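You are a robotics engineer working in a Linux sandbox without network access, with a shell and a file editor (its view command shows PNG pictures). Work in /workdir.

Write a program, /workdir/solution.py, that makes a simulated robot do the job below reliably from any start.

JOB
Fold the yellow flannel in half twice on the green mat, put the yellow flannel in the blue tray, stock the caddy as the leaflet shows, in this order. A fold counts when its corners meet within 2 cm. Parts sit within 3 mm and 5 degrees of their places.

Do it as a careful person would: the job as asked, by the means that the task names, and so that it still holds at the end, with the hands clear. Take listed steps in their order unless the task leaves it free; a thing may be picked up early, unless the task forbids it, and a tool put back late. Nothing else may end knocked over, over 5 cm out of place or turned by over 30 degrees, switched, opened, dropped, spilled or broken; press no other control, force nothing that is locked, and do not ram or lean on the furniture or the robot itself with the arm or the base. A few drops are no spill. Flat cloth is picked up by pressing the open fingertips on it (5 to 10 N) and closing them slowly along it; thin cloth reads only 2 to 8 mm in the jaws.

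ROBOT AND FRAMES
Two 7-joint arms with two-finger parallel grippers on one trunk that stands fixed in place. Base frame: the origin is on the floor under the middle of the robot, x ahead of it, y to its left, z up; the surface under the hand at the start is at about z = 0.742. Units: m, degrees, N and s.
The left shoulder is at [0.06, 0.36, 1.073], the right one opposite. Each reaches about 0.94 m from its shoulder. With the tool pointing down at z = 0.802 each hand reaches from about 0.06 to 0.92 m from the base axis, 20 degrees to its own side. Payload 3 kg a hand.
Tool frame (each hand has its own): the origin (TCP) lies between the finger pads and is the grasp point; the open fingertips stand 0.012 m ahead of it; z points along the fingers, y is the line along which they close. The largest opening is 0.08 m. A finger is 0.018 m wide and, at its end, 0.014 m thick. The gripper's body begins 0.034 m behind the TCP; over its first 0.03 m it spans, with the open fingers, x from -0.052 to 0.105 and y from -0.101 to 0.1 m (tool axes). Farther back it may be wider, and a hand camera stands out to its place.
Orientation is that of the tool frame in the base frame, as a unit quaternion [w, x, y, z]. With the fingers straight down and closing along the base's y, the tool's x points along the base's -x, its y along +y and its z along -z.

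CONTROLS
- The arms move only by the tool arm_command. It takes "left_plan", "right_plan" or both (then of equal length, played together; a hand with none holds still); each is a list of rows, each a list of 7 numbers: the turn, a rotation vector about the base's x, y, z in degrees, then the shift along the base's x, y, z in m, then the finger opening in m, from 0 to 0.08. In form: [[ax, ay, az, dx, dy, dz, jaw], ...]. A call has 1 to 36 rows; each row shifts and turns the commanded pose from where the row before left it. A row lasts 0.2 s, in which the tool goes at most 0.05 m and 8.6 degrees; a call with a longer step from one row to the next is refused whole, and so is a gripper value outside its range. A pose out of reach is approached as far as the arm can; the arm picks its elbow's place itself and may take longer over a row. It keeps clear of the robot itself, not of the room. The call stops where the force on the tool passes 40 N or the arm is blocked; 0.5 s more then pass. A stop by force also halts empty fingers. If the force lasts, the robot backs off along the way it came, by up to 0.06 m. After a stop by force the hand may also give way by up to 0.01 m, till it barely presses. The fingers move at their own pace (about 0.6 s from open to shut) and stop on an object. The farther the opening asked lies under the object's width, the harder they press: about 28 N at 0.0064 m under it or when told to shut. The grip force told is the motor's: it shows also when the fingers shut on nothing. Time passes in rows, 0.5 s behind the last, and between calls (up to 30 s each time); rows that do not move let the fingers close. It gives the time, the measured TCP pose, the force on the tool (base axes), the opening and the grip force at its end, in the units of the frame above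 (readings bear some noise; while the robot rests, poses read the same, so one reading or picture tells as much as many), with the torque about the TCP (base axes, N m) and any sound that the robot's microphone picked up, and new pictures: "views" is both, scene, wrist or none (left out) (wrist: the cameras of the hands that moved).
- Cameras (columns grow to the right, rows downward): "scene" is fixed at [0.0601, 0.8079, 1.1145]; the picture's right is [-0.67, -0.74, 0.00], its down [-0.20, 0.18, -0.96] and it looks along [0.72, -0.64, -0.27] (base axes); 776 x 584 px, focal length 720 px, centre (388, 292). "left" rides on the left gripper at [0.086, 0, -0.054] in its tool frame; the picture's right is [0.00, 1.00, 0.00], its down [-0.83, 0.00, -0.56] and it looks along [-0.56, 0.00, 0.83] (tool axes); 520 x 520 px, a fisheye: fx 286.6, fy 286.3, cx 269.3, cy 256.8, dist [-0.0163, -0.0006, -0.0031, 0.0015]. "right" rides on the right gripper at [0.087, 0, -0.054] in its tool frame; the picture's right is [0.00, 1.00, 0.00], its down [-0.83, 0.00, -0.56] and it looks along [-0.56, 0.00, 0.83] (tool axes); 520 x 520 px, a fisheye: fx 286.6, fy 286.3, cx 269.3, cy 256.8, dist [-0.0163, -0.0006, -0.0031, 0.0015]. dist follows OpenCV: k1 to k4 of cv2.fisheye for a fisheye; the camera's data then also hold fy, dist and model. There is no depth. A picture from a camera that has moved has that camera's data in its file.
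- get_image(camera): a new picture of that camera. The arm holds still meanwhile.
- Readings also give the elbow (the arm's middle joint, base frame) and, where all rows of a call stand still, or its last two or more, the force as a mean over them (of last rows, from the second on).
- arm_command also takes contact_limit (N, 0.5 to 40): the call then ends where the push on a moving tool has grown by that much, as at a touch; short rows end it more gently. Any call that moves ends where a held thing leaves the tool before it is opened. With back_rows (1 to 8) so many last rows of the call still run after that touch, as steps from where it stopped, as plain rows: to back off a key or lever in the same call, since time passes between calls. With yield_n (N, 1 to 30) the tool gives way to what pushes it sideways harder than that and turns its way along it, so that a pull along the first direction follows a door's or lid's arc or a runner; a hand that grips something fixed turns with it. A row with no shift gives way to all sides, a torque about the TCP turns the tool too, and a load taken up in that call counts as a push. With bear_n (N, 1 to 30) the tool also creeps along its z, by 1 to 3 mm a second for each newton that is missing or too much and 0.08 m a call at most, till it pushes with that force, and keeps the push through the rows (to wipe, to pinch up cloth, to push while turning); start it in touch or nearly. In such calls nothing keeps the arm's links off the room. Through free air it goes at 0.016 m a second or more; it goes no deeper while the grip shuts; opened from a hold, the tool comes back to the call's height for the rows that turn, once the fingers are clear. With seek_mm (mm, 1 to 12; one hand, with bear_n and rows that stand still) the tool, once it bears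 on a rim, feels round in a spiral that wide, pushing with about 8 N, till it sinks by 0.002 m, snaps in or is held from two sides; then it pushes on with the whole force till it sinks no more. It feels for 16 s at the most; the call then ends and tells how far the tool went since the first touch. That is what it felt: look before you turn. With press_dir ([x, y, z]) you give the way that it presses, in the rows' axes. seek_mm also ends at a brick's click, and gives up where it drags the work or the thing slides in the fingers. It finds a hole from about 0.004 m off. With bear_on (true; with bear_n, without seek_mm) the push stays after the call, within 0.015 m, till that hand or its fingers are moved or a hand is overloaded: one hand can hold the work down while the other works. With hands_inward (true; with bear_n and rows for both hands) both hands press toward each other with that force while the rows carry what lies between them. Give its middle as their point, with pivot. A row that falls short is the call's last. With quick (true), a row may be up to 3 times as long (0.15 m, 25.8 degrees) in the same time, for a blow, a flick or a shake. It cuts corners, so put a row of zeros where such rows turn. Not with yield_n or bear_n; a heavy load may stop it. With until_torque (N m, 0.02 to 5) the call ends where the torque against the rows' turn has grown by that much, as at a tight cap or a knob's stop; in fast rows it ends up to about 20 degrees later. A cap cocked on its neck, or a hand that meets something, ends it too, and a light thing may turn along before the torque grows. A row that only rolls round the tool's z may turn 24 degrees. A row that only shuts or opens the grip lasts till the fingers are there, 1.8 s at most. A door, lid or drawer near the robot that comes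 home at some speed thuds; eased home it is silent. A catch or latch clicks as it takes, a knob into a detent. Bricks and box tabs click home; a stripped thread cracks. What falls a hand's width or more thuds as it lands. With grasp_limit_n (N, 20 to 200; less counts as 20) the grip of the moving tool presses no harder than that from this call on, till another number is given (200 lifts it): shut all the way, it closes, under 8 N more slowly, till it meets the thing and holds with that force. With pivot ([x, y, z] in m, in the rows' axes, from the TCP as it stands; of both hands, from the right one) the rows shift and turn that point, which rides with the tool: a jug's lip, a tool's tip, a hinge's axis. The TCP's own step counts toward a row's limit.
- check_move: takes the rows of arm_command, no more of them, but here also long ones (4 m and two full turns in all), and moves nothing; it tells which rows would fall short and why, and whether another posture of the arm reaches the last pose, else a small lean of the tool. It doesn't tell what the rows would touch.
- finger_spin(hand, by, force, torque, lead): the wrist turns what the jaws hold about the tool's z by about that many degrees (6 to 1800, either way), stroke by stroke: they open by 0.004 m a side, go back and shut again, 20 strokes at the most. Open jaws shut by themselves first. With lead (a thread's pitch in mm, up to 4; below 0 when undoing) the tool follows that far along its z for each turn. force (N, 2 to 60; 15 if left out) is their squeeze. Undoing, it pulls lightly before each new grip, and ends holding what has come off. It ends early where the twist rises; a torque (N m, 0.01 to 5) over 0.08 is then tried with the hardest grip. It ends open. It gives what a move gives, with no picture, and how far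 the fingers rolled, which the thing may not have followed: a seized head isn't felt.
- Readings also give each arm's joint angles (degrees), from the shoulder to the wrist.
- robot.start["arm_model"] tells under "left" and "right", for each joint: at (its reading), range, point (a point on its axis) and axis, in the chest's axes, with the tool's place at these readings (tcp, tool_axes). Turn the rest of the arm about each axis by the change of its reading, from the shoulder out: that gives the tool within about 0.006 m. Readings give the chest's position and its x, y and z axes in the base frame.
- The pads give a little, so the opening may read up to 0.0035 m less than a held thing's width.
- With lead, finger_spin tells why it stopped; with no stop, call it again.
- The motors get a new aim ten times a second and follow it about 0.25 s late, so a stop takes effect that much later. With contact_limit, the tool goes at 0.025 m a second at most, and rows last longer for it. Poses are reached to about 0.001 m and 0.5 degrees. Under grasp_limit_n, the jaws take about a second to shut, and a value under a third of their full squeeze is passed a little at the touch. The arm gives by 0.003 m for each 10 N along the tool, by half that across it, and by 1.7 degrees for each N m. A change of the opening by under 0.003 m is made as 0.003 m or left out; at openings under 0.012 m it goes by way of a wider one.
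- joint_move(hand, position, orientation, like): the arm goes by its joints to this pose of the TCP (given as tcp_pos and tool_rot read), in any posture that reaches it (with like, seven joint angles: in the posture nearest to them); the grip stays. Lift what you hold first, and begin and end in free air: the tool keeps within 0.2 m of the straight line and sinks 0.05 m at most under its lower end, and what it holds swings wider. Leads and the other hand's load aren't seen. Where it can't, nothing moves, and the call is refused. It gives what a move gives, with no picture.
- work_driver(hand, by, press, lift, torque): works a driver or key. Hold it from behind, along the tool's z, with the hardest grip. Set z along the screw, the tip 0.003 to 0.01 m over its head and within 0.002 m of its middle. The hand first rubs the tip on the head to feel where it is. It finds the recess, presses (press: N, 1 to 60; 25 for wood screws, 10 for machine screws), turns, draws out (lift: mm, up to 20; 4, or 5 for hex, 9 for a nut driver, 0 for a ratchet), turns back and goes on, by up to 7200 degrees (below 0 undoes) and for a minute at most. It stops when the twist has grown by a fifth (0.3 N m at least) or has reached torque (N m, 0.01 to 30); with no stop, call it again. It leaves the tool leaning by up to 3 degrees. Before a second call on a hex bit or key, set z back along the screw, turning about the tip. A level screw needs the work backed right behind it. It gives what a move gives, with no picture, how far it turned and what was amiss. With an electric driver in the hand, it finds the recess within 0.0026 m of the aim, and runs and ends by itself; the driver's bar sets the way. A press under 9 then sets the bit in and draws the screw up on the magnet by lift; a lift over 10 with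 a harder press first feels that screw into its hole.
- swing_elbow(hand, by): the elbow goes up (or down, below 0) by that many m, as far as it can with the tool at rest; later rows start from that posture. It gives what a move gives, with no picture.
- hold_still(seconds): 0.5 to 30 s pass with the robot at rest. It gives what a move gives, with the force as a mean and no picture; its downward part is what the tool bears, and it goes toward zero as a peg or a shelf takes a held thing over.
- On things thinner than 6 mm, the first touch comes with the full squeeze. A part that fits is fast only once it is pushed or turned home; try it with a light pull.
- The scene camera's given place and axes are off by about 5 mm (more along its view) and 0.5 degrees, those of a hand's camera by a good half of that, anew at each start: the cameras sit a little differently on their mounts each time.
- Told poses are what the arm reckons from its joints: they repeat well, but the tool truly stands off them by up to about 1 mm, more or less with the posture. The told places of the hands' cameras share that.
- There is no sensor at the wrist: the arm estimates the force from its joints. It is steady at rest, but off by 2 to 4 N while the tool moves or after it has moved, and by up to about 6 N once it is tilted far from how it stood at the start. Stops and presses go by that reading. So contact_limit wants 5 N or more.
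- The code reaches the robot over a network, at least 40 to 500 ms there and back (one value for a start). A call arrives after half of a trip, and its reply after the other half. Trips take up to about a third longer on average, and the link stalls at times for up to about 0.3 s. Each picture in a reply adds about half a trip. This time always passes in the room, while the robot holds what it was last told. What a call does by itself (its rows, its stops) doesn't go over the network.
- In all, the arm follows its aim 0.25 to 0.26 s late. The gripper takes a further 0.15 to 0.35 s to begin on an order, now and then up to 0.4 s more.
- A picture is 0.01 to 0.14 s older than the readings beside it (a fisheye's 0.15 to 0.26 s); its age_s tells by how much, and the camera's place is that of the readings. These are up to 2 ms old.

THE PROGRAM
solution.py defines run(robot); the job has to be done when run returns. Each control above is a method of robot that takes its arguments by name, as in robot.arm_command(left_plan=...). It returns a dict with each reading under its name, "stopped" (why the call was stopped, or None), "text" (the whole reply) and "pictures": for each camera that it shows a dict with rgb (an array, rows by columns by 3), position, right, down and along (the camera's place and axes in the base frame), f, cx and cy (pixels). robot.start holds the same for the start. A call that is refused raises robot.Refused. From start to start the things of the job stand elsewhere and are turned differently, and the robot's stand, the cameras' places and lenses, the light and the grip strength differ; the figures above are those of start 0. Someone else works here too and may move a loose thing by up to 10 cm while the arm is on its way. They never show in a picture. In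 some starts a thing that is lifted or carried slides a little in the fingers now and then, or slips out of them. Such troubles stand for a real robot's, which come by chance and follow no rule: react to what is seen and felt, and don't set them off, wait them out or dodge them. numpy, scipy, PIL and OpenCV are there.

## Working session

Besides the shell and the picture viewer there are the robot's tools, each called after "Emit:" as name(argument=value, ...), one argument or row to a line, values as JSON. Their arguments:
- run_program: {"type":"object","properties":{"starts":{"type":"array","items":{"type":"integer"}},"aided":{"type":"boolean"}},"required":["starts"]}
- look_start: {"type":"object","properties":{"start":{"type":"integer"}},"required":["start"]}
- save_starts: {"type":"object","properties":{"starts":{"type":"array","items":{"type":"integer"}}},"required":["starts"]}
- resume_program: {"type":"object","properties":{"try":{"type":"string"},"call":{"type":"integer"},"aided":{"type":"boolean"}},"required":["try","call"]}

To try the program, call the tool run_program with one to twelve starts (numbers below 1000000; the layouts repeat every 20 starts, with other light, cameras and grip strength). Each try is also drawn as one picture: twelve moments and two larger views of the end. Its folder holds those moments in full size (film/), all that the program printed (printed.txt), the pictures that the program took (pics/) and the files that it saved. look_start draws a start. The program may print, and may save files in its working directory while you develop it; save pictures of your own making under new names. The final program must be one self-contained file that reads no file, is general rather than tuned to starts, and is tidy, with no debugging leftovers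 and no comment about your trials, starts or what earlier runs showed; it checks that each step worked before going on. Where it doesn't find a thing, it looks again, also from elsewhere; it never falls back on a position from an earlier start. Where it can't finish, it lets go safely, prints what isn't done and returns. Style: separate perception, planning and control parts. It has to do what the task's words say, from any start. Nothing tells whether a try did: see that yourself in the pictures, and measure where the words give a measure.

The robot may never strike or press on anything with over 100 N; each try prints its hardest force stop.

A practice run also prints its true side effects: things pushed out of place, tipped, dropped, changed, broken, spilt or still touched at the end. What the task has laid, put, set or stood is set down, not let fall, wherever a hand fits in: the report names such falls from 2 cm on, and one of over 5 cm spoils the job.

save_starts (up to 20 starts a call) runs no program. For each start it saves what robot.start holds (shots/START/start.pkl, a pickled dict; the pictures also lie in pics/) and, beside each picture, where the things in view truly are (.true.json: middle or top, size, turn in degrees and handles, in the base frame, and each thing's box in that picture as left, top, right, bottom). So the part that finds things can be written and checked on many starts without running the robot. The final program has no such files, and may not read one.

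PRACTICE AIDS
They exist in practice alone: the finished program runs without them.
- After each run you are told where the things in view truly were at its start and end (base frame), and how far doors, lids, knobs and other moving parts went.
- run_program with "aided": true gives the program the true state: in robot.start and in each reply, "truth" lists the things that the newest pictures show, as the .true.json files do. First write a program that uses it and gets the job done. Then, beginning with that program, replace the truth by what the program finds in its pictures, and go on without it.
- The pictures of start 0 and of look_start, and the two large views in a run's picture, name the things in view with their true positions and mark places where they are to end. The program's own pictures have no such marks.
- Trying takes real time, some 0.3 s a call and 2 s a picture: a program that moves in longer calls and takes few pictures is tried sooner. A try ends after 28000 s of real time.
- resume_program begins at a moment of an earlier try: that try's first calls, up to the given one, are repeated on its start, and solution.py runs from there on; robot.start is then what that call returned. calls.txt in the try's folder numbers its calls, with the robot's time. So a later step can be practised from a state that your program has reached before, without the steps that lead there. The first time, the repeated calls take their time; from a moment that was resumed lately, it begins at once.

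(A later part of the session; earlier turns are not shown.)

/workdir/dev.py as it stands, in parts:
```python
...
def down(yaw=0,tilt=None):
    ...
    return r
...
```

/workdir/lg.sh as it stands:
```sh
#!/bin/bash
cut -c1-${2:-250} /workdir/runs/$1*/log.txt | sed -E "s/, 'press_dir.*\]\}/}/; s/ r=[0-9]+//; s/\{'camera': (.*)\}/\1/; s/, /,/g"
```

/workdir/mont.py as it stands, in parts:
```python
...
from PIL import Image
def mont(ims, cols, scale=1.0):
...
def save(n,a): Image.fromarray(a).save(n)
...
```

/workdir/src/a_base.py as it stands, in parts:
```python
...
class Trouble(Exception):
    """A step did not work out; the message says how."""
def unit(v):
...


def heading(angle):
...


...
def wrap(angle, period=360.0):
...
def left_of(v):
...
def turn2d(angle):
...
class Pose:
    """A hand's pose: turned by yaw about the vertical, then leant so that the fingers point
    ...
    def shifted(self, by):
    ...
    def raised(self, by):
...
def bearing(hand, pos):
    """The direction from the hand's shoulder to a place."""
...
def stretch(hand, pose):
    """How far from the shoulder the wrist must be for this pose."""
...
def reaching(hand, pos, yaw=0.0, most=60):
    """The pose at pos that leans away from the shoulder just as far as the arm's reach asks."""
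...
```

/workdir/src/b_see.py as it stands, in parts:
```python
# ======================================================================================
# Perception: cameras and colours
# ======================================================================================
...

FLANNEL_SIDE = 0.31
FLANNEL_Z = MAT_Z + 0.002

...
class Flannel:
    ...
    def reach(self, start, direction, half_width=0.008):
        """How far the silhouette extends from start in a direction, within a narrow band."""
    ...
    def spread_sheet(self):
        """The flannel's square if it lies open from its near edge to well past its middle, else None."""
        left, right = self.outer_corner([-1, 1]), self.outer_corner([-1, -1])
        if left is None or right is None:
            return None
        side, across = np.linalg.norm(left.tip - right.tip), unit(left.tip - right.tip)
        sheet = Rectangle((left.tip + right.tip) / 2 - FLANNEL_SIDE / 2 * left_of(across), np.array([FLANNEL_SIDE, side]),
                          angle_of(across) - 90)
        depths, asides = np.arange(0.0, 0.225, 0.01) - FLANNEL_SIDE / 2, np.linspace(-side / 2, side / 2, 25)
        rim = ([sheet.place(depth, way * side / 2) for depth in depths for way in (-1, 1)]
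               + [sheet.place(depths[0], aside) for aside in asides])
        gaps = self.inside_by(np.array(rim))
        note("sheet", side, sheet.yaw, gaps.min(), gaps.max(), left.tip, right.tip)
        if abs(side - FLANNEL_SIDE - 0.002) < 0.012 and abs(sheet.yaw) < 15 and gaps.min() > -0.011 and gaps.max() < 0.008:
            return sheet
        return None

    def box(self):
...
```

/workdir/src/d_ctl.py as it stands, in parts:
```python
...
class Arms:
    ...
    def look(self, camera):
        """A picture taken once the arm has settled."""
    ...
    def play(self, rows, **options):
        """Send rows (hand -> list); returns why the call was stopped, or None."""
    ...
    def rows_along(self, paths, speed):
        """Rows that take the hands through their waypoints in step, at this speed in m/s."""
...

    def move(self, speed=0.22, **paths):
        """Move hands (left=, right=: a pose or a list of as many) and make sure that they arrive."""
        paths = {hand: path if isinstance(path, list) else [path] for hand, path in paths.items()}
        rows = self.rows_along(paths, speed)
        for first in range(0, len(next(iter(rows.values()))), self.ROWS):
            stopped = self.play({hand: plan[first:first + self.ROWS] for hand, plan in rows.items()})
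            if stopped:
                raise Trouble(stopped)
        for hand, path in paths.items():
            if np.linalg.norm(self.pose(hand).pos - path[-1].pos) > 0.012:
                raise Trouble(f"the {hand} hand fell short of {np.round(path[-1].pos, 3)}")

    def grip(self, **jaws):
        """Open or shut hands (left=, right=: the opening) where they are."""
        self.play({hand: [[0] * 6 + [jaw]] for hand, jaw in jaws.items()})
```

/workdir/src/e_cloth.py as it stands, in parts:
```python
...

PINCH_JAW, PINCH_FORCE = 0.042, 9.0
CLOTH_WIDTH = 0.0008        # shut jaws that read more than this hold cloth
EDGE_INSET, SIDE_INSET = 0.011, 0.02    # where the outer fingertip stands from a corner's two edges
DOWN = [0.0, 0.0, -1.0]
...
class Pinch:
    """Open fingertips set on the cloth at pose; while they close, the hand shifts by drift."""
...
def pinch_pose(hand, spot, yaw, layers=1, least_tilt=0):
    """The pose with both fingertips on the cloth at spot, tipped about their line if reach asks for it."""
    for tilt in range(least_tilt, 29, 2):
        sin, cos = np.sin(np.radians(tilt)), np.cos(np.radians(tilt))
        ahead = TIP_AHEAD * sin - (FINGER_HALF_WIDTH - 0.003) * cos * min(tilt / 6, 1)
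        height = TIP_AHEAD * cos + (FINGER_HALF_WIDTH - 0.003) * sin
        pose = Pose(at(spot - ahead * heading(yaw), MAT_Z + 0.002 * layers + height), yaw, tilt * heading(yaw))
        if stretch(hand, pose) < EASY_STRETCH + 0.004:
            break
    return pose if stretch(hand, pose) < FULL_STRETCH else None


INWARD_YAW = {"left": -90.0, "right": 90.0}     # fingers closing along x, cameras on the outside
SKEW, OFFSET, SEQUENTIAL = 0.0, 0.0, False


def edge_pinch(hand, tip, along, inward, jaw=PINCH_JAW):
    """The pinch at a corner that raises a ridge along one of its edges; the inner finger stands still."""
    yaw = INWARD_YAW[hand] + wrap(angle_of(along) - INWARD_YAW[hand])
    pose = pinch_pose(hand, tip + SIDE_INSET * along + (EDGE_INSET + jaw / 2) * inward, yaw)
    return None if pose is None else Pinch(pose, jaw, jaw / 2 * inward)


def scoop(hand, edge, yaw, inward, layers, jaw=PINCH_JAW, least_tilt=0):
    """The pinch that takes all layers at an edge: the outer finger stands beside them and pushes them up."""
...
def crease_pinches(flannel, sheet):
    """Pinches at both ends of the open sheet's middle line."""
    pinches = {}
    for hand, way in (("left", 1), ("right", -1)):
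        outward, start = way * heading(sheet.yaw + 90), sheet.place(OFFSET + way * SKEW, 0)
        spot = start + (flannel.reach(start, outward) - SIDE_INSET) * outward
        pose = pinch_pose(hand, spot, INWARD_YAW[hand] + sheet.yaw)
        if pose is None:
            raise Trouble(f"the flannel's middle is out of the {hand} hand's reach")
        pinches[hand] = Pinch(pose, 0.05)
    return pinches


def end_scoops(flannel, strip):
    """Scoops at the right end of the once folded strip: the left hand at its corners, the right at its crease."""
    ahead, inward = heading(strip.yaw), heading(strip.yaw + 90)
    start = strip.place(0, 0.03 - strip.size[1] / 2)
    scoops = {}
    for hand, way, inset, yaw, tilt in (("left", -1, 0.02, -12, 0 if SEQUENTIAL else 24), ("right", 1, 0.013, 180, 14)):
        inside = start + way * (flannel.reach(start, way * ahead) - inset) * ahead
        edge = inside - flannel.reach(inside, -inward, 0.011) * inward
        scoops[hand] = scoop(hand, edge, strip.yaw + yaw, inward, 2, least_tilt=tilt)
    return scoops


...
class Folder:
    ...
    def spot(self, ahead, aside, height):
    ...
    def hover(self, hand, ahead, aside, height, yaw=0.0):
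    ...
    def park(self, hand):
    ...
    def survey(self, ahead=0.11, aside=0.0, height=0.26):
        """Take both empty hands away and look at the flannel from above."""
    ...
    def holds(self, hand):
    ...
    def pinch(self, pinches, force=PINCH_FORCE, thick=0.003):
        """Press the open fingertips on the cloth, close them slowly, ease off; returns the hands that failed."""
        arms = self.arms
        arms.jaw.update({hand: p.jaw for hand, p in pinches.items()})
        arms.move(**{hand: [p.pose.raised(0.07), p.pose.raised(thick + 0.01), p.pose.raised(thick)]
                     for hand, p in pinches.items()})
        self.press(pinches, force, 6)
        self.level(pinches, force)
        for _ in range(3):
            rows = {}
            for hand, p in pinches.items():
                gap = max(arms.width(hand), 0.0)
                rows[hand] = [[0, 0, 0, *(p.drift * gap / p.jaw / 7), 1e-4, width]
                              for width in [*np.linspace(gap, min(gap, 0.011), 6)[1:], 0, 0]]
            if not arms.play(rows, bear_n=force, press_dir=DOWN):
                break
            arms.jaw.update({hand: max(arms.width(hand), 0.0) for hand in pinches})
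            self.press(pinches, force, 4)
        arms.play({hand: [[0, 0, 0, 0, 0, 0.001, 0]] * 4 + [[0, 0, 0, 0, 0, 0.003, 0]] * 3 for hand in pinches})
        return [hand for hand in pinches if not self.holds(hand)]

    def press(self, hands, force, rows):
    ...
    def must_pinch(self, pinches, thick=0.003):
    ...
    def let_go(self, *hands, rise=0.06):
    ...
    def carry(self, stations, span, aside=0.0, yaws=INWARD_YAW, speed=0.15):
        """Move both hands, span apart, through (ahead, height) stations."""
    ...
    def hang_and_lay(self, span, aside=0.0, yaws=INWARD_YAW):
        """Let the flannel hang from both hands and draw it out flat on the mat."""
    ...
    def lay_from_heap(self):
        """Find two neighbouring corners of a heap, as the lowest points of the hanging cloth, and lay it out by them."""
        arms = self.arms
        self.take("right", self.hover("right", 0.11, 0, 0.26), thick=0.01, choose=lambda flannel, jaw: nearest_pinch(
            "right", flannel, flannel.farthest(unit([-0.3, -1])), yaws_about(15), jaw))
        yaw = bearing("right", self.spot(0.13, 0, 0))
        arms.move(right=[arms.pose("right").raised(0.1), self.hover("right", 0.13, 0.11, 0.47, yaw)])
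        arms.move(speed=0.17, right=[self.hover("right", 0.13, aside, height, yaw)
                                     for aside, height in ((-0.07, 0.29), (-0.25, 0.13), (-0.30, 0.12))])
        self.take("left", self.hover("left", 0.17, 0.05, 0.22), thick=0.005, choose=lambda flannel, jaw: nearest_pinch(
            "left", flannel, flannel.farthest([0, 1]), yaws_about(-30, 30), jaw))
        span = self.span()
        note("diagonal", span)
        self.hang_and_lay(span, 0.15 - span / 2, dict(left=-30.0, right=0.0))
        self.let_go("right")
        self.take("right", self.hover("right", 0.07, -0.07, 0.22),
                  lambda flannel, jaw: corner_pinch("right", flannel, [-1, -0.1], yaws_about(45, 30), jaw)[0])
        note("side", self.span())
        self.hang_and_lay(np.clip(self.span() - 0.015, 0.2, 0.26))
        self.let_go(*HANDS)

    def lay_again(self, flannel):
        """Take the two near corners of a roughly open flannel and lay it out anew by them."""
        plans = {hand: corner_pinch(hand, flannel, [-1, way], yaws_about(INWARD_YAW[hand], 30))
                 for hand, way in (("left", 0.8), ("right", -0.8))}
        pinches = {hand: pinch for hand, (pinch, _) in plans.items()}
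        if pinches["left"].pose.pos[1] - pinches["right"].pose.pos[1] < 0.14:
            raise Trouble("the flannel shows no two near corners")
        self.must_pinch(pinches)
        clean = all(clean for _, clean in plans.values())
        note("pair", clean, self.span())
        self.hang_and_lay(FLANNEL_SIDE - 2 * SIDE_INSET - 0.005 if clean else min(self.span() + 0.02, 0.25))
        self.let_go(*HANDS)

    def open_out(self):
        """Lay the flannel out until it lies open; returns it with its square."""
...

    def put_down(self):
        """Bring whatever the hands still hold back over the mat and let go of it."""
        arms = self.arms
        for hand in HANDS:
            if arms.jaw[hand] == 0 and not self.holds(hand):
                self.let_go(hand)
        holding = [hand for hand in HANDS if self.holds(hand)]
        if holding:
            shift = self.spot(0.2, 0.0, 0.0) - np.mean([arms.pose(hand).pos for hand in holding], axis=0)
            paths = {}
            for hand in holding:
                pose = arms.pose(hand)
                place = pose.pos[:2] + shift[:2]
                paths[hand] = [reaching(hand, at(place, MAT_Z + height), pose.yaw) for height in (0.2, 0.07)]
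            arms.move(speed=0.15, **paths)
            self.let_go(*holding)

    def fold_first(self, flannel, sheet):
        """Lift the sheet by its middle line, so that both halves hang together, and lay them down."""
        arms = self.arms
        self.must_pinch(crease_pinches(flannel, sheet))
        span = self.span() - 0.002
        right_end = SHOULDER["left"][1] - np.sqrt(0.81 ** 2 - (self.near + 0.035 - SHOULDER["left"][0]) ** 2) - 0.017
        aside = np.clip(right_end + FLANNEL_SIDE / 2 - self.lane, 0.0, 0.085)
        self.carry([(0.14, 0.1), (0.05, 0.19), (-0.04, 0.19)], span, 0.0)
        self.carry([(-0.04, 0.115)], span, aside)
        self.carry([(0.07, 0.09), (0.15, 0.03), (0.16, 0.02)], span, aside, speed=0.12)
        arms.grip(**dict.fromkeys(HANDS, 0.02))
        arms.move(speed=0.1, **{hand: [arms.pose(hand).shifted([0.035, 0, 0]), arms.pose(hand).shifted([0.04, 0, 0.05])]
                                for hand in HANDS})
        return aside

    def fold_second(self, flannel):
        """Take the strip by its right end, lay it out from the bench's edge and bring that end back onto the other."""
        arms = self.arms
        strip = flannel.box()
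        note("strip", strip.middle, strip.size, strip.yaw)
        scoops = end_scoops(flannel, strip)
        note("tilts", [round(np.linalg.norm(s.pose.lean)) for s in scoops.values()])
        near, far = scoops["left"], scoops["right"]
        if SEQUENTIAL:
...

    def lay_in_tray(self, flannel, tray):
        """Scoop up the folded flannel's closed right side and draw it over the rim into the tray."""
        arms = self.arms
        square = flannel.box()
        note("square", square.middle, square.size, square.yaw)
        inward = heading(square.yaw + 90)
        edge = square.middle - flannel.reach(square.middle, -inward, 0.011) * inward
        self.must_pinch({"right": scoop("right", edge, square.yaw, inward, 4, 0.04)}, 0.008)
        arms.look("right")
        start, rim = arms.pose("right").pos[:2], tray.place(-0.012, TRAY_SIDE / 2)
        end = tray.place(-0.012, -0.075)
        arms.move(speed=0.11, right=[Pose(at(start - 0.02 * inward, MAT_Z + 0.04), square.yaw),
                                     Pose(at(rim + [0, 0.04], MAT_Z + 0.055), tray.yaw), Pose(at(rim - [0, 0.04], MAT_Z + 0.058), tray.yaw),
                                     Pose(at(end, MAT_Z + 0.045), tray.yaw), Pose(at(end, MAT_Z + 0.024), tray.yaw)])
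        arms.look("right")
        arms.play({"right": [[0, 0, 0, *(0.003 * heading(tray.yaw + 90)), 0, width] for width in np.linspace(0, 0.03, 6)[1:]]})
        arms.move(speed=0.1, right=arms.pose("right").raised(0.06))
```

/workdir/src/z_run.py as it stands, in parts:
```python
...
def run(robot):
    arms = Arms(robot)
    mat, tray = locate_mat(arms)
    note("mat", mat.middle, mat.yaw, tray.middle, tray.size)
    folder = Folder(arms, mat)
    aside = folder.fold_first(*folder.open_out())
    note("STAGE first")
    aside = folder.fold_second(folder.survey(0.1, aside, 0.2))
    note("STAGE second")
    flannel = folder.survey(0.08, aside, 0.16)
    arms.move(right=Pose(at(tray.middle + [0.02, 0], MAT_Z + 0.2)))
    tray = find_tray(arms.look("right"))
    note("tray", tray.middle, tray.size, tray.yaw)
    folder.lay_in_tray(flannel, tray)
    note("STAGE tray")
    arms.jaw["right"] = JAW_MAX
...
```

```bash
cd /workdir; for s in 11 18 19 16; do echo "== $s"; grep -B1 -A2 STOP runs/048_start$s/log.txt | grep -v '^share' | sed -E "s/, 'press_dir.*\]\}/}/; s/ r=[0-9]+//; s/, /,/g; s/STOP (.{30})[^:]*l:/STOP \1 l:/" | cut -c1-260 | head -16; done; grep -h -o 'STOP.\{80\}' runs/048*/log.txt | sed -E 's/[0-9.]+/N/g' | sort | uniq -c
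```

```text
== 11
[61] lay_again>must_pinch>pinch t=126.2 {'bear_n': 9.0} STOP stopped in row 5 (right hand): l:[0.6163,0.0795,0.7557] F[-3.2,2.8,5.3] w0.008 g1.3 r:[0.58,-0.1833,0.7557] F[-0.6,-1.1,6.4] w0.01 g0.1
[62] must_pinch>pinch>press t=128.4 {'bear_n': 9.0}  l:[0.6174,0.0789,0.7557] F[-2.5,2.0,9.9] w0.0085 g0.0 r:[0.5804,-0.1832,0.7557] F[0.4,0.1,5.9] w0.0095 g1.7
[63] lay_again>must_pinch>pinch t=135.2 {'bear_n': 9.0}  l:[0.6193,0.0782,0.7555] F[-7.5,3.6,10.3] w0.0025 g18.0 r:[0.5834,-0.1825,0.7558] F[-2.1,0.3,6.3] w0.0022 g35.8
--
[74] fold_first>must_pinch>pinch t=162.8 {'bear_n': 9.0} STOP stopped in row 4 (left hand):  l:[0.6969,0.0826,0.7561] F[0.3,-0.9,1.5] w0.019 g0.1 r:[0.6971,-0.1892,0.756] F[0.6,0.4,2.3] w0.0192 g0.1
[75] must_pinch>pinch>press t=164.1 {'bear_n': 9.0}  l:[0.697,0.0825,0.7557] F[-3.1,0.9,10.5] w0.019 g0.5 r:[0.6973,-0.1892,0.7557] F[-1.3,-0.3,8.6] w0.0192 g0.3
[76] fold_first>must_pinch>pinch t=165.6 {'bear_n': 9.0} STOP stopped in row 2 (left hand):  l:[0.697,0.0825,0.7561] F[0.9,-0.2,1.5] w0.0147 g0.0 r:[0.6972,-0.189,0.756] F[0.7,0.2,2.5] w0.014 g0.4
[77] must_pinch>pinch>press t=167.0 {'bear_n': 9.0}  l:[0.6971,0.0824,0.7558] F[-2.4,1.5,10.2] w0.0147 g0.1 r:[0.6978,-0.1891,0.7556] F[-0.6,-0.8,9.5] w0.0127 g3.0
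[78] fold_first>must_pinch>pinch t=168.7 {'bear_n': 9.0} STOP stopped in row 4 (right hand): l:[0.6971,0.0823,0.7561] F[0.1,-0.1,1.0] w0.0107 g0.2 r:[0.6975,-0.1888,0.756] F[1.3,0.0,2.2] w0.0115 g0.1
[79] must_pinch>pinch>press t=170.1 {'bear_n': 9.0}  l:[0.6971,0.0822,0.7557] F[-2.6,1.7,9.6] w0.011 g0.3 r:[0.6978,-0.1888,0.7556] F[-1.2,-0.4,9.0] w0.0115 g0.0
[80] fold_first>must_pinch>pinch t=172.0   l:[0.698,0.0823,0.7635] F[2.0,-0.1,0.1] w0.0022 g36.1 r:[0.6983,-0.1885,0.7644] F[1.2,1.2,-0.4] w0.0027 g6.4
== 18
pair True 0.2029
[86] hang_and_lay>carry>move t=189.3  STOP stopped in row 6 (right hand): l:[0.5953,0.1269,0.9497] F[1.3,-0.8,-1.1] w0.0022 g14.2 r:[0.5959,-0.1378,0.9493] F[0.2,-0.6,-1.0] w0.0006 g0.1
trouble stopped in row 6 (right hand): the held thing left the tool; the commanded pose is now the measured one
[87] put_down>let_go>grip t=190.8   r:[0.596,-0.1377,0.9491] F[0.0,-0.7,-0.6] w0.0496 g0.1
--
[123] lay_from_heap>take>pinch t=264.7 {'bear_n': 9.0}  r:[0.6603,-0.0131,0.7563] F[-2.6,3.6,7.6] w0.0 g26.8
[124] lay_from_heap>take>pinch t=266.5  STOP stopped in row 7 (right hand): the held thing left the tool; the commanded pose is now the r:[0.6604,-0.0176,0.7635] F[0.3,0.3,-2.7] w0.0 g26.3
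[125] take>let_go>grip t=267.9   r:[0.6605,-0.0174,0.7636] F[0.3,0.3,-2.6] w0.0499 g0.0
[126] take>let_go>move t=268.9   r:[0.6602,-0.0177,0.8232] F[0.5,0.6,-2.0] w0.0499 g0.0
--
[145] lay_again>must_pinch>pinch t=309.7 {'bear_n': 9.0} STOP stopped in row 6 (right hand): l:[0.6553,0.126,0.7561] F[-1.4,0.7,5.4] w0.007 g9.0 r:[0.6014,-0.1277,0.7566] F[-1.2,1.2,0.3] w0.0026 g16.9
[146] must_pinch>pinch>press t=311.6 {'bear_n': 9.0}  l:[0.6563,0.1255,0.7553] F[0.4,1.1,9.5] w0.0067 g0.1 r:[0.6017,-0.1276,0.7562] F[-5.1,-0.5,9.0] w0.0029 g2.4
[147] lay_again>must_pinch>pinch t=314.0 {'bear_n': 9.0}  l:[0.658,0.1247,0.7557] F[-6.7,3.8,13.8] w0.0026 g27.2 r:[0.6021,-0.1278,0.7561] F[-11.4,-0.8,14.2] w0.0022 g33.7
--
[158] fold_first>must_pinch>pinch t=338.8 {'bear_n': 9.0} STOP stopped in row 2 (left hand):  l:[0.7181,0.1463,0.7555] F[-0.6,0.5,-0.9] w0.0307 g0.0 r:[0.7015,-0.1292,0.7564] F[-0.5,0.6,-0.4] w0.0304 g0.0
[159] must_pinch>pinch>press t=340.9 {'bear_n': 9.0}  l:[0.7188,0.1459,0.7551] F[-3.6,1.8,9.5] w0.0294 g3.8 r:[0.7019,-0.129,0.756] F[-3.6,-1.4,8.2] w0.0285 g1.2
== 19
[40] lay_from_heap>take>pinch t=75.1 {'bear_n': 9.0}  l:[0.6776,-0.0788,0.7572] F[0.6,6.0,8.7] w0.0 g19.1
[41] lay_from_heap>take>pinch t=77.1  STOP stopped in row 7 (left hand):  l:[0.6747,-0.0803,0.7643] F[1.1,-0.1,-2.1] w0.0 g19.2
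[42] take>let_go>grip t=78.6   l:[0.6747,-0.0804,0.7644] F[1.2,-0.1,-2.0] w0.05 g0.0
[43] take>let_go>move t=80.0   l:[0.6748,-0.0804,0.8245] F[-0.6,0.3,-1.4] w0.05 g0.0
--
[85] lay_again>must_pinch>pinch t=171.0 {'bear_n': 9.0} STOP stopped in row 7 (right hand): l:[0.7159,0.0383,0.7575] F[-0.9,0.4,1.4] w0.0028 g8.0 r:[0.5859,-0.139,0.7563] F[0.6,-3.1,2.1] w0.0028 g7.3
[86] must_pinch>pinch>press t=172.6 {'bear_n': 9.0}  l:[0.7154,0.0382,0.7568] F[-4.2,2.1,10.3] w0.0032 g0.0 r:[0.5859,-0.1389,0.7558] F[-0.6,-3.9,8.6] w0.0032 g0.1
[87] lay_again>must_pinch>pinch t=175.0 {'bear_n': 9.0}  l:[0.7161,0.0375,0.757] F[-4.8,3.6,9.0] w0.0024 g24.0 r:[0.5867,-0.1392,0.7556] F[-6.9,-6.4,21.7] w0.0024 g24.4
--
[100] fold_first>must_pinch>pinch t=203.3 {'bear_n': 9.0} STOP stopped in row 3 (left hand):  l:[0.7102,0.0856,0.7569] F[-1.2,-0.2,1.7] w0.0248 g0.2 r:[0.6951,-0.1871,0.7566] F[4.2,-1.9,2.3] w0.0256 g0.1
[101] must_pinch>pinch>press t=204.9 {'bear_n': 9.0}  l:[0.7102,0.0856,0.7565] F[-3.3,0.9,8.5] w0.0248 g0.1 r:[0.6954,-0.187,0.7561] F[1.2,-1.7,7.2] w0.0252 g0.0
[102] fold_first>must_pinch>pinch t=212.2 {'bear_n': 9.0}  l:[0.7112,0.0853,0.7564] F[0.2,-0.8,7.3] w0.0028 g5.9 r:[0.6977,-0.187,0.7558] F[2.7,-3.7,8.2] w0.0032 g3.5
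== 16
[39] lay_from_heap>take>pinch t=69.9 {'bear_n': 9.0} STOP stopped in row 4 (left hand):  l:[0.6901,-0.1385,0.7562] F[-0.4,0.4,1.2] w0.0172 g0.0
[40] take>pinch>press t=71.3 {'bear_n': 9.0}  l:[0.6904,-0.1386,0.756] F[-4.8,3.9,10.0] w0.0172 g0.2
[41] lay_from_heap>take>pinch t=83.9 {'bear_n': 9.0}  l:[0.6906,-0.1396,0.7561] F[-2.7,0.5,8.2] w0.0034 g9.4
--
[75] fold_first>must_pinch>pinch t=161.5 {'bear_n': 9.0} STOP stopped in row 3 (left hand):  l:[0.6979,-0.0146,0.7556] F[-0.3,0.5,1.7] w0.026 g0.0 r:[0.6985,-0.2876,0.7568] F[0.1,1.9,2.6] w0.0234 g0.1
[76] must_pinch>pinch>press t=163.5 {'bear_n': 9.0}  l:[0.698,-0.0147,0.7554] F[-3.4,2.6,9.7] w0.026 g0.1 r:[0.7003,-0.2875,0.7565] F[0.2,1.4,10.1] w0.0231 g0.0
[77] fold_first>must_pinch>pinch t=170.9 {'bear_n': 9.0}  l:[0.6984,-0.0153,0.7552] F[-1.2,1.4,9.1] w0.0088 g32.8 r:[0.7,-0.2873,0.7565] F[0.1,3.1,7.8] w0.0026 g7.8
      1 STOP stopped in row N (left hand): the force on the tool passed its limit at N N (t
     10 STOP stopped in row N (left hand): the held thing left the tool; the commanded pose 
      6 STOP stopped in row N (right hand): the force on the tool passed its limit at N N (
      4 STOP stopped in row N (right hand): the held thing left the tool; the commanded pose
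```

```bash
cd /workdir; python3 - <<'E'
from mont import *
import glob
ims=[]
for s in (2,9,17,6):
    fs=sorted(glob.glob(f'runs/048_start{s}/top*.png'))[:5]
    for f in fs+[None]*(5-len(fs)):
        i=np.array(Image.open(f)) if f else np.zeros((480,560,3),np.uint8)
        if f: cv2.putText(i,f'{s}:'+f[-7:-4],(5,40),0,1.4,(255,0,255),3)
        ims.append(i)
save('v/a.png',mont(ims,5,0.5))
E
```

```text
(no output)
```

View /workdir/v/a.png

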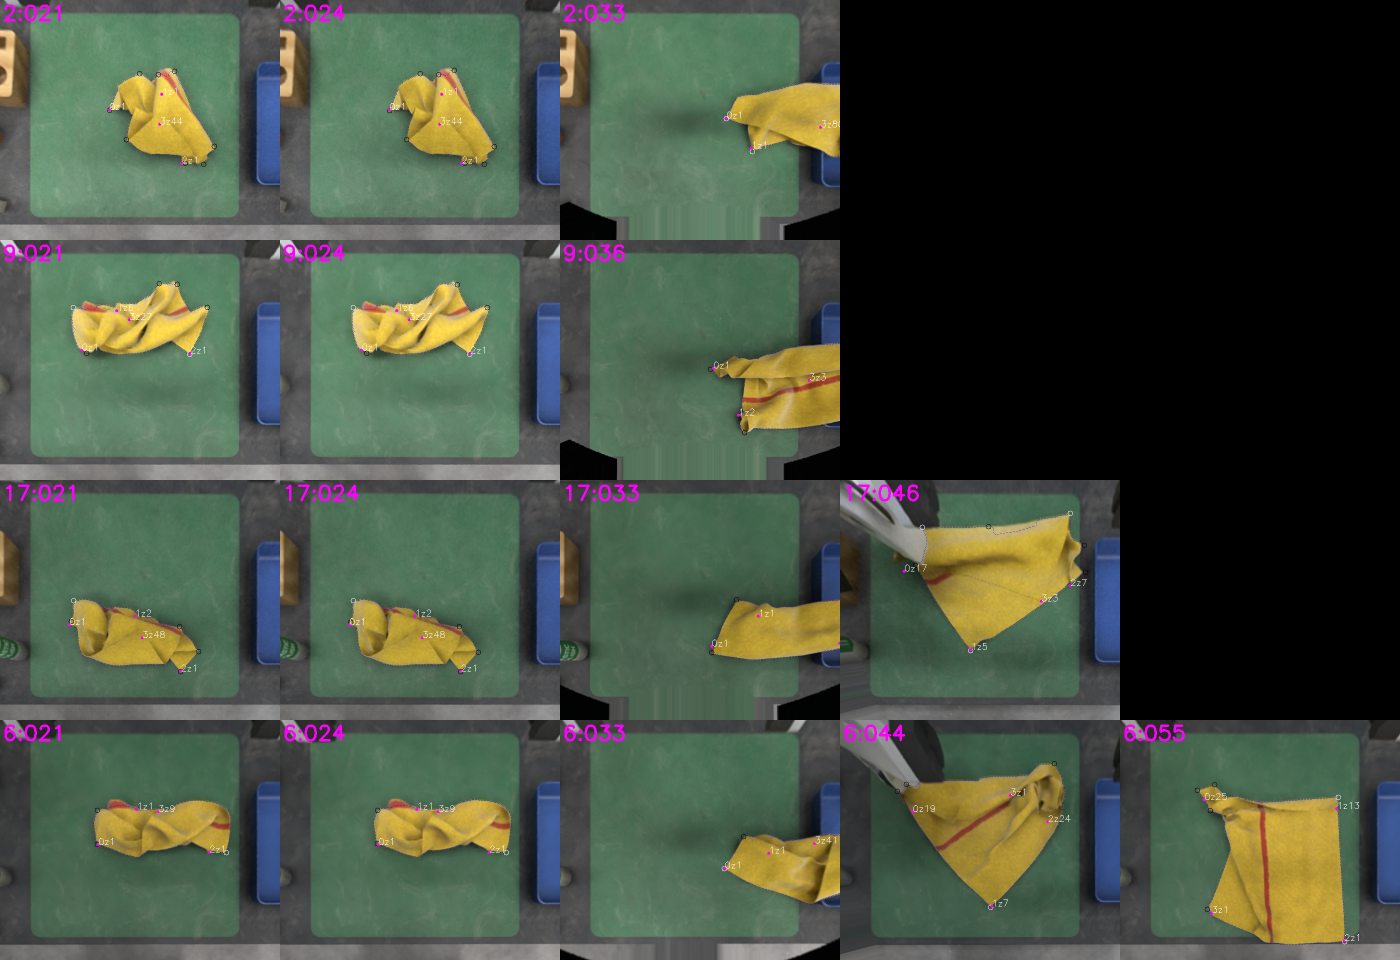

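```bash
cd /workdir; for s in 17 6; do echo "== $s"; grep -B5 -A4 -m1 'fell short' runs/048_start$s/log.txt | grep -v '^share' | sed -E "s/, 'press_dir.*\]\}/}/; s/ r=[0-9]+//; s/, /,/g" | cut -c1-230; done; grep -h 'passed its limit' runs/048*/log.txt | sed -E "s/, 'press_dir.*\]\}/}/; s/ r=[0-9]+//; s/, /,/g" | cut -c1-300; sed -n 1,200p runs/048_start17/calls.txt | sed -n 44,50p | cut -c1-400
```

```text
== 17
[43] lay_from_heap>let_go>move t=90.6   r:[0.8568,-0.1911,0.857] F[-0.9,0.3,-1.0] w0.0498 g0.1
[44] lay_from_heap>take>move t=92.5   r:[0.6729,-0.1243,0.9617] F[0.5,-1.8,-1.3] w0.0798 g0.1
[45] see>look>wait t=93.6 {'seconds': 0.5} 
[46] take>see>look t= {'camera': 'right'}  [[0.855,0.121,0.759],[0.698,-0.012,0.747],[0.826,-0.211,0.749],[0.795,-0.153,0.745]] 0.49
[47] take>pinch>move t=95.6   r:[0.703,-0.074,0.8942] F[-0.3,-0.3,-2.1] w0.0418 g0.2
trouble the right hand fell short of [ 0.734 -0.023  0.759]
[48] open_out>put_down>move t=99.0   l:[0.8428,0.0525,0.8397] F[2.2,-1.1,-1.4] w0.0022 g19.7
Traceback (most recent call last):
  File "sol.py",line 837,in open_out
    self.lay_from_heap()
== 6
[87] lay_from_heap>let_go>move t=187.4   r:[0.8064,-0.1206,0.8568] F[-1.4,2.9,-0.8] w0.0496 g0.0
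[88] lay_from_heap>take>move t=189.3   r:[0.6221,-0.0247,0.9627] F[-0.3,0.5,0.8] w0.0796 g0.0
[89] see>look>wait t=190.5 {'seconds': 0.5} 
[90] take>see>look t= {'camera': 'right'}  [[0.655,0.061,0.754],[0.776,-0.142,0.771],[0.708,0.024,0.748],[0.799,0.208,0.775]] 0.32
[91] take>pinch>move t=193.3   r:[0.6928,0.0539,0.8318] F[-0.5,1.6,1.1] w0.0417 g0.1
trouble the right hand fell short of [0.695 0.057 0.759]
[92] open_out>put_down>move t=195.9   l:[0.7949,0.1629,0.8332] F[6.6,8.7,-5.0] w0.0036 g10.0
Traceback (most recent call last):
  File "sol.py",line 837,in open_out
    self.lay_from_heap()
[58] lay_again>must_pinch>pinch t=146.6 {'bear_n': 9.0} STOP stopped in row 4 (right hand): the force on the tool passed its limit at 40 N (the reading l:[0.6125,0.0164,0.756] F[0.1,1.3,0.7] w0.0155 g0.4 r:[0.5946,-0.2405,0.7562] F[-0.5,-0.7,3.9] w0.0155 g0.1
[61] lay_again>must_pinch>pinch t=124.4 {'bear_n': 9.0} STOP stopped in row 5 (right hand): the force on the tool passed its limit at 40 N (the reading l:[0.599,-0.0311,0.7552] F[-1.5,-0.7,0.9] w0.0101 g0.1 r:[0.5811,-0.2907,0.7555] F[-3.5,-2.0,7.4] w0.003 g4.4
[61] lay_again>must_pinch>pinch t=126.2 {'bear_n': 9.0} STOP stopped in row 5 (right hand): the force on the tool passed its limit at 40 N (the reading l:[0.6163,0.0795,0.7557] F[-3.2,2.8,5.3] w0.008 g1.3 r:[0.58,-0.1833,0.7557] F[-0.6,-1.1,6.4] w0.01 g0.1
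[60] lay_again>must_pinch>pinch t=120.8 {'bear_n': 9.0} STOP stopped in row 5 (left hand): the force on the tool passed its limit at 40 N (the readings l:[0.6024,0.1276,0.7563] F[-0.7,1.9,2.0] w0.0129 g0.8 r:[0.5947,-0.1391,0.756] F[-3.2,0.4,5.2] w0.0115 g0.1
[145] lay_again>must_pinch>pinch t=309.7 {'bear_n': 9.0} STOP stopped in row 6 (right hand): the force on the tool passed its limit at 40 N (the reading l:[0.6553,0.126,0.7561] F[-1.4,0.7,5.4] w0.007 g9.0 r:[0.6014,-0.1277,0.7566] F[-1.2,1.2,0.3] w0.0026 g16.9
[85] lay_again>must_pinch>pinch t=171.0 {'bear_n': 9.0} STOP stopped in row 7 (right hand): the force on the tool passed its limit at 40 N (the reading l:[0.7159,0.0383,0.7575] F[-0.9,0.4,1.4] w0.0028 g8.0 r:[0.5859,-0.139,0.7563] F[0.6,-3.1,2.1] w0.0028 g7.3
[58] lay_again>must_pinch>pinch t=125.0 {'bear_n': 9.0} STOP stopped in row 5 (right hand): the force on the tool passed its limit at 40 N (the reading l:[0.6196,0.0278,0.7561] F[-1.1,-0.6,3.1] w0.0083 g0.0 r:[0.5812,-0.2338,0.7563] F[-1.0,1.3,3.4] w0.0113 g0.4
44 92.5 s arm_command
45 93.6 s hold_still
46 93.8 s get_image
47 95.6 s arm_command
48 99.0 s arm_command
```

```bash
cd /workdir; cp -r src src_048; cat mock.py t_mock.py; python3 - <<'E'
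import re
s=open('src/e_cloth.py').read()
# ---- planning
s=s.replace("PINCH_JAW, PINCH_FORCE = 0.042, 9.0","PINCH_JAW, PINCH_FORCE = 0.039, 9.0")
s=s.replace('''    for tilt in range(least_tilt, 29, 2):
        sin, cos = np.sin(np.radians(tilt)), np.cos(np.radians(tilt))
        ahead = TIP_AHEAD * sin - (FINGER_HALF_WIDTH - 0.003) * cos * min(tilt / 6, 1)
        height = TIP_AHEAD * cos + (FINGER_HALF_WIDTH - 0.003) * sin
        pose = Pose(at(spot - ahead * heading(yaw), MAT_Z + 0.002 * layers + height), yaw, tilt * heading(yaw))
''','''    way = heading(yaw) * (1 if least_tilt or abs(wrap(yaw - bearing(hand, spot))) < 90 else -1)
    for tilt in range(least_tilt, 29, 2):
        sin, cos = np.sin(np.radians(tilt)), np.cos(np.radians(tilt))
        ahead = TIP_AHEAD * sin - (FINGER_HALF_WIDTH - 0.003) * cos * min(tilt / 6, 1)
        height = TIP_AHEAD * cos + (FINGER_HALF_WIDTH - 0.003) * sin
        pose = Pose(at(spot - ahead * way, MAT_Z + 0.002 * layers + height), yaw, tilt * way)
''')
s=s.replace("SKEW, OFFSET, SEQUENTIAL = 0.0, 0.0, False\n","GRIP, LAY = 'px', 'oblique'\n")
s=s.replace('''raises a ridge along one of its edges; the inner finger stands still."""''','''raises a ridge along one of its edges."""''')
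s=s.replace("Pinch(pose, jaw, jaw / 2 * inward)\n\n\ndef scoop","Pinch(pose, jaw)\n\n\ndef scoop")
s=s.replace("sheet.place(OFFSET + way * SKEW, 0)","sheet.middle").replace("(flannel.reach(start, outward) - SIDE_INSET)","(flannel.reach(start, outward) - 0.013)").replace("pinches[hand] = Pinch(pose, 0.05)","pinches[hand] = Pinch(pose)")
a=s.index("def end_scoops"); b=s.index("# ======================================================================================\n# Control: the flannel")
s=s[:a]+'''def abreast(centre, line, span, yaws, own=None):
    """Poses for both hands, span apart along a level line from left to right, leaning alike as far as reach asks."""
    places = {hand: centre + at(way * span / 2 * line, 0) for hand, way in (("left", -1), ("right", 1))}
    own = own or dict.fromkeys(HANDS, np.zeros(2))
    tight = max(HANDS, key=lambda hand: stretch(hand, Pose(places[hand], yaws[hand], own[hand])))
    for tilt in range(0, 41, 2):
        poses = {hand: Pose(places[hand], yaws[hand], own[hand] + tilt * heading(bearing(tight, places[tight]))) for hand in HANDS}
        if all(stretch(hand, pose) < EASY_STRETCH + 0.004 for hand, pose in poses.items()):
            break
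    return poses


'''+s[b:]
s=s.replace('''                rows[hand] = [[0, 0, 0, *(p.drift * gap / p.jaw / 7), 1e-4, width]
                              for width in [*np.linspace(gap, min(gap, 0.011), 6)[1:], 0, 0]]''',
'''                wiggle = 0.0012 * heading(p.pose.yaw) * (not p.drift.any())
                rows[hand] = [[0, 0, 0, *(p.drift * gap / p.jaw / 8 + (-1) ** k * wiggle), 0, width]
                              for k, width in enumerate([*np.linspace(gap, min(gap, 0.011), 7)[1:], 0, 0])]''')
s=s.replace('''        arms.move(right=[arms.pose("right").raised(0.1), self.hover("right", 0.13, 0.11, 0.47, yaw)])
        arms.move(speed=0.17, right=[self.hover("right", 0.13, aside, height, yaw)
''','''        shift = max(0.0, -0.075 - self.lane)
        arms.move(right=[arms.pose("right").raised(0.1), self.hover("right", 0.13, min(0.11 + shift, 0.17), 0.47, yaw)])
        arms.move(speed=0.17, right=[self.hover("right", 0.13, aside + shift, height, yaw)
''')
s=s.replace('''self.hover("left", 0.17, 0.05, 0.22), thick''','''self.hover("left", 0.17, 0.05 + shift, 0.22), thick''')
s=s.replace("dict(left=-30.0, right=0.0))","dict(left=-85.0, right=0.0))")
s=s.replace("self.hang_and_lay(FLANNEL_SIDE - 2 * SIDE_INSET - 0.005 if","self.hang_and_lay(FLANNEL_SIDE - 2 * SIDE_INSET - 0.01 if")
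a=s.index("    def put_down"); b=s.index("    def lay_in_tray")
s=s[:a]+'''    def put_down(self):
        """Bring whatever the hands still hold back over the mat and let go of it."""
        arms = self.arms
        holding = [hand for hand in HANDS if self.holds(hand)]
        for hand in HANDS:
            if hand not in holding:
                arms.grip(**{hand: 0.05})
                pose = arms.pose(hand)
                arms.head_for(**{hand: [pose.raised(max(MAT_Z + 0.14 - pose.pos[2], 0)), self.park(hand)]})
        if holding:
            shift = self.spot(0.2, 0.0, 0.0) - np.mean([arms.pose(hand).pos for hand in holding], axis=0)
            paths = {}
            for hand in holding:
                pose = arms.pose(hand)
                place = pose.pos[:2] + shift[:2]
                paths[hand] = [reaching(hand, at(place, MAT_Z + height), pose.yaw) for height in (0.2, 0.06)]
            arms.head_for(speed=0.15, **paths)
            self.let_go(*holding)

    def fold_first(self, flannel, sheet):
        """Lift the sheet by its middle line, so that both halves hang together, and lay them down."""
        self.must_pinch(crease_pinches(flannel, sheet))
        span = self.span() - 0.002
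        self.carry([(0.14, 0.1), (0.05, 0.19), (-0.04, 0.19), (-0.04, 0.115)], span)
        self.carry([(0.07, 0.09), (0.155, 0.03), (0.17, 0.02)], span, speed=0.12)
        self.wipe_off(HANDS, np.array([1.0, 0.0]))

    def wipe_off(self, hands, direction):
        """Let go of a crease so that the fingers behind it stroke it flat."""
        arms = self.arms
        arms.grip(**dict.fromkeys(hands, 0.02))
        arms.move(speed=0.1, **{hand: [arms.pose(hand).shifted(at(0.035 * direction, 0)), arms.pose(hand).shifted(at(0.04 * direction, 0.05))]
                                for hand in hands})

    def bare_lower_layer(self, edge, yaw):
        """Push the upper layer back from a place on the strip's open edge."""
        arms, inward = self.arms, heading(yaw)
        pose = pinch_pose("left", edge + 0.012 * inward, yaw, 2)
        arms.jaw["left"] = PINCH_JAW
        arms.move(left=[pose.raised(0.07), pose.raised(0.015), pose.raised(0.004)])
        self.press(["left"], 5, 6)
        arms.play({"left": [[0, 0, 0, *(0.004 * inward), 0, PINCH_JAW]] * 5}, bear_n=5, press_dir=DOWN)
        arms.move(speed=0.1, left=arms.pose("left").raised(0.04))
        arms.look("left")

    def fold_second(self, flannel):
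        """Lift the strip by its middle line, so that both halves hang together, and lay them down toward the tray."""
        arms = self.arms
        strip = flannel.box()
        note("strip", strip.middle, strip.size, strip.yaw)
        ahead = heading(strip.yaw)
        edge = strip.middle - flannel.reach(strip.middle, -ahead) * ahead
        crease = strip.middle + (flannel.reach(strip.middle, ahead) - 0.008) * ahead
        own = dict.fromkeys(HANDS, np.zeros(2))
        if GRIP == "px":
            far = pinch_pose("right", crease, strip.yaw + 180, 2)
            arms.move(right=replace(far.shifted([0.03, -0.05, 0.16]), lean=np.zeros(2)), left=Pose(at(edge - [0.03, -0.25], MAT_Z + 0.14)))
            self.bare_lower_layer(edge, strip.yaw)
            self.must_pinch({"left": Pinch(pinch_pose("left", edge + 0.006 * ahead, strip.yaw)), "right": Pinch(far)}, 0.004)
        else:
            far = pinch_pose("right", crease, strip.yaw + 180, 2, 10)
            arms.move(right=far.shifted([0.02, -0.2, 0.2]), left=Pose(at(edge - [0.03, -0.25], MAT_Z + 0.14), -90))
            if self.pinch({"left": scoop("left", edge + 0.0065 * left_of(ahead), strip.yaw - 90, ahead, 2, GRIP)}, 7, 0.006):
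                raise Trouble("empty")
            own = dict(left=22 * ahead, right=-10 * ahead)
            arms.move(speed=0.1, left=replace(arms.pose("left").raised(0.006), lean=own["left"]))
            self.must_pinch({"right": Pinch(far)}, 0.004)
        now = {hand: arms.pose(hand) for hand in HANDS}
        between = (now["right"].pos - now["left"].pos)[:2]
        span, centre = np.linalg.norm(between) + 0.002, (now["right"].pos + now["left"].pos) / 2
        note("span", span)

        def go(*stations, speed=0.13):
            steps = []
            for x, y, height, turn in stations:
                turning = turn2d(turn - strip.yaw)
                steps.append(abreast(np.array([x, y, MAT_Z + height]), turning @ unit(between), span,
                                     {hand: now[hand].yaw + turn - strip.yaw for hand in HANDS}, {hand: turning @ own[hand] for hand in HANDS}))
            arms.move(speed=speed, **{hand: [step[hand] for step in steps] for hand in HANDS})

        x, end = self.near + 0.115, max(self.mat.middle[1] - 0.15, -0.26)
        go((centre[0], centre[1], 0.06, strip.yaw), speed=0.08)
        arms.look("left")
        if LAY == "edge":
            go((x, centre[1], 0.19, 0), (self.near + 0.03, end + 0.2, 0.19, -45), (self.near - 0.04, end + 0.22, 0.19, -90), (self.near - 0.04, end + 0.22, 0.115, -90), speed=0.16)
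            go((self.near + 0.07, end + 0.22, 0.09, -90), (self.near + 0.14, end + 0.21, 0.04, -80), speed=0.12)
            arms.look("left")
            go((self.near + 0.175, end + 0.16, 0.035, -45), (self.near + 0.175, end + 0.09, 0.035, -10), (self.near + 0.165, end, 0.02, 0), speed=0.12)
        else:
            shallow = LAY == "shallow"
            go((x, centre[1], 0.17, 0), (x, end + 0.22 + 0.04 * shallow, 0.185, 0), speed=0.15)
            arms.look("scene")
            if shallow:
                go((x, end + 0.22, 0.15, 0), (x, end + 0.11, 0.115, 0), (x, end + 0.015, 0.03, 0), (x, end, 0.02, 0), speed=0.12)
            else:
                go((x, end + 0.12, 0.11, 0), (x, end + 0.03, 0.03, 0), (x, end, 0.02, 0), speed=0.24)
        arms.look("left")
        if GRIP == "px":
            self.wipe_off(HANDS, np.array([0.0, -1.0]))
        else:
            self.wipe_off(["right"], np.array([0.0, -1.0]))
            arms.move(right=arms.pose("right").shifted([0, -0.15, 0.15]))
            arms.move(speed=0.1, left=reaching("left", arms.pose("left").pos - [0, 0, 0.002], -90.0))
            self.press(["left"], 4, 5)
            arms.play({"left": [[0, 0, 0, -GRIP / 12, 0, 0, width] for width in np.linspace(0, GRIP, 7)[1:]]}, bear_n=4, press_dir=DOWN)
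            arms.move(speed=0.1, left=arms.pose("left").raised(0.05))
        return end + 0.08 - self.lane

'''+s[b:]
open('src/e_cloth.py','w').write(s)

s=open('src/b_see.py').read()
s=s.replace("FLANNEL_SIDE = 0.31\n","FLANNEL_SIDE = 0.317     # of its silhouette\n").replace("abs(side - FLANNEL_SIDE - 0.002) < 0.012","abs(side - FLANNEL_SIDE) < 0.012")
open('src/b_see.py','w').write(s)

s=open('src/d_ctl.py').read()
a=s.index("    def move(self"); b=s.index("    def grip(self")
s=s[:a]+'''    def head_for(self, speed=0.22, **paths):
        """Move hands (left=, right=: a pose or a list of as many); returns why they did not arrive, or None."""
        paths = {hand: path if isinstance(path, list) else [path] for hand, path in paths.items()}
        rows = self.rows_along(paths, speed)
        for first in range(0, len(next(iter(rows.values()))), self.ROWS):
            stopped = self.play({hand: plan[first:first + self.ROWS] for hand, plan in rows.items()})
            if stopped:
                return stopped
        for hand, path in paths.items():
            if np.linalg.norm(self.pose(hand).pos - path[-1].pos) > 0.012:
                return f"the {hand} hand fell short of {np.round(path[-1].pos, 3)}"
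        return None

    def move(self, speed=0.22, **paths):
        """As head_for, where the hands have to arrive."""
        hindrance = self.head_for(speed, **paths)
        if hindrance:
            raise Trouble(hindrance)

'''+s[b:]
open('src/d_ctl.py','w').write(s)

s=open('src/z_run.py').read()
s=s.replace("    aside = folder.fold_first(*folder.open_out())","    folder.fold_first(*folder.open_out())").replace("folder.survey(0.1, aside, 0.2)","folder.survey(0.1, 0, 0.2)")
open('src/z_run.py','w').write(s)
E
```

```text
"""A kinematic stand-in for the robot, to catch coding errors: pictures come from a list of files."""
import pickle,numpy as np
from scipy.spatial.transform import Rotation as R
from cam import loadpic
class Mock:
    class Refused(Exception): pass
    def __init__(s,m,pics,start=16):
        s.m=m; s.start=pickle.load(open(f'/workdir/shots/{start}/start.pkl','rb')); s.r=dict(s.start); s.pics=list(pics); s.t=0; s.worst=0
        s.yaw={h:0.0 for h in m.HANDS}
    def hold_still(s,seconds): s.t+=seconds; return dict(s.r)
    def get_image(s,camera):
        p=s.pics.pop(0) if len(s.pics)>1 else s.pics[0]; return {'pictures':{camera:loadpic(p)}}
    def arm_command(s,**k):
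        m=s.m
        for h in m.HANDS:
            rows=k.get(h+'_plan')
            if rows is None: continue
            assert 1<=len(rows)<=36
            for r in rows:
                assert np.linalg.norm(r[:3])<=8.6 and np.linalg.norm(r[3:6])<=0.05 and 0<=r[6]<=0.08,r
                w,x,y,z=s.r[h+'_tool_rot']; q=R.from_rotvec(r[:3],degrees=True)*R.from_quat([x,y,z,w]); x,y,z,w=q.as_quat()
                s.r[h+'_tool_rot']=[w,x,y,z]; s.r[h+'_tcp_pos']=np.array(s.r[h+'_tcp_pos'])+r[3:6]; s.r[h+'_gripper_width']=max(r[6],0.003)
                P=m.Pose.from_rotation(s.r[h+'_tcp_pos'],q,s.yaw[h]); s.yaw[h]=P.yaw
                j=list(s.r[h+'_joint angles']); j[6]=(P.yaw-m.bearing(h,P.pos))*(1 if h=='left' else -1); s.r[h+'_joint angles']=j
                st=m.stretch(h,P); rel=P.yaw-m.bearing(h,P.pos)
                if st>0.712 or not(-209<rel*(1 if h=='left' else -1)<119): print('  LIMIT',h,P.pos.round(3),round(P.yaw),P.lean.round(),round(st,3))
            n=len(rows)
        s.t+=0.2*n+0.7; s.r['stopped']=None; return dict(s.r)
import harness,numpy as np,mock,dataclasses
m=harness.load(); np.set_printoptions(precision=3,suppress=True); m.note=lambda *a:print('  ',*a)
r='runs/015_start16/'
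for seq in(0,1):
    m.SEQUENTIAL=seq
    R=mock.Mock(m,[r+'c004_right.png',r+'c018_right.png','runs/045_start16/c002_left.png','runs/045_start16/c004_left.png','runs/045_start16/c004_left.png','runs/045_start16/c011_right.png'])
    A=m.Arms(R); F=m.Folder(A,m.Rectangle(np.array([0.758,-0.12]),np.array([0.41,0.42]),0))
    fl=F.survey(); sh=fl.spread_sheet(); print(sh)
    sh=sh or m.Rectangle(np.array([0.75,-0.13]),np.array([0.31,0.31]),-3)
    if not seq: F.lay_again(fl); print(R.t)
    F.fold_first(fl,sh); print(R.t); F.fold_second(F.survey()); print(R.t); F.lay_in_tray(F.survey(),m.Rectangle(np.array([0.728,-0.46]),np.array([0.225,0.225]),0)); print(R.t)
R.pics=['runs/009_start16/c005_right.png','runs/009_start16/c015_left.png',r+'c004_right.png']; F.lay_from_heap(); print(R.t); F.arms.jaw['left']=0; F.put_down()
```

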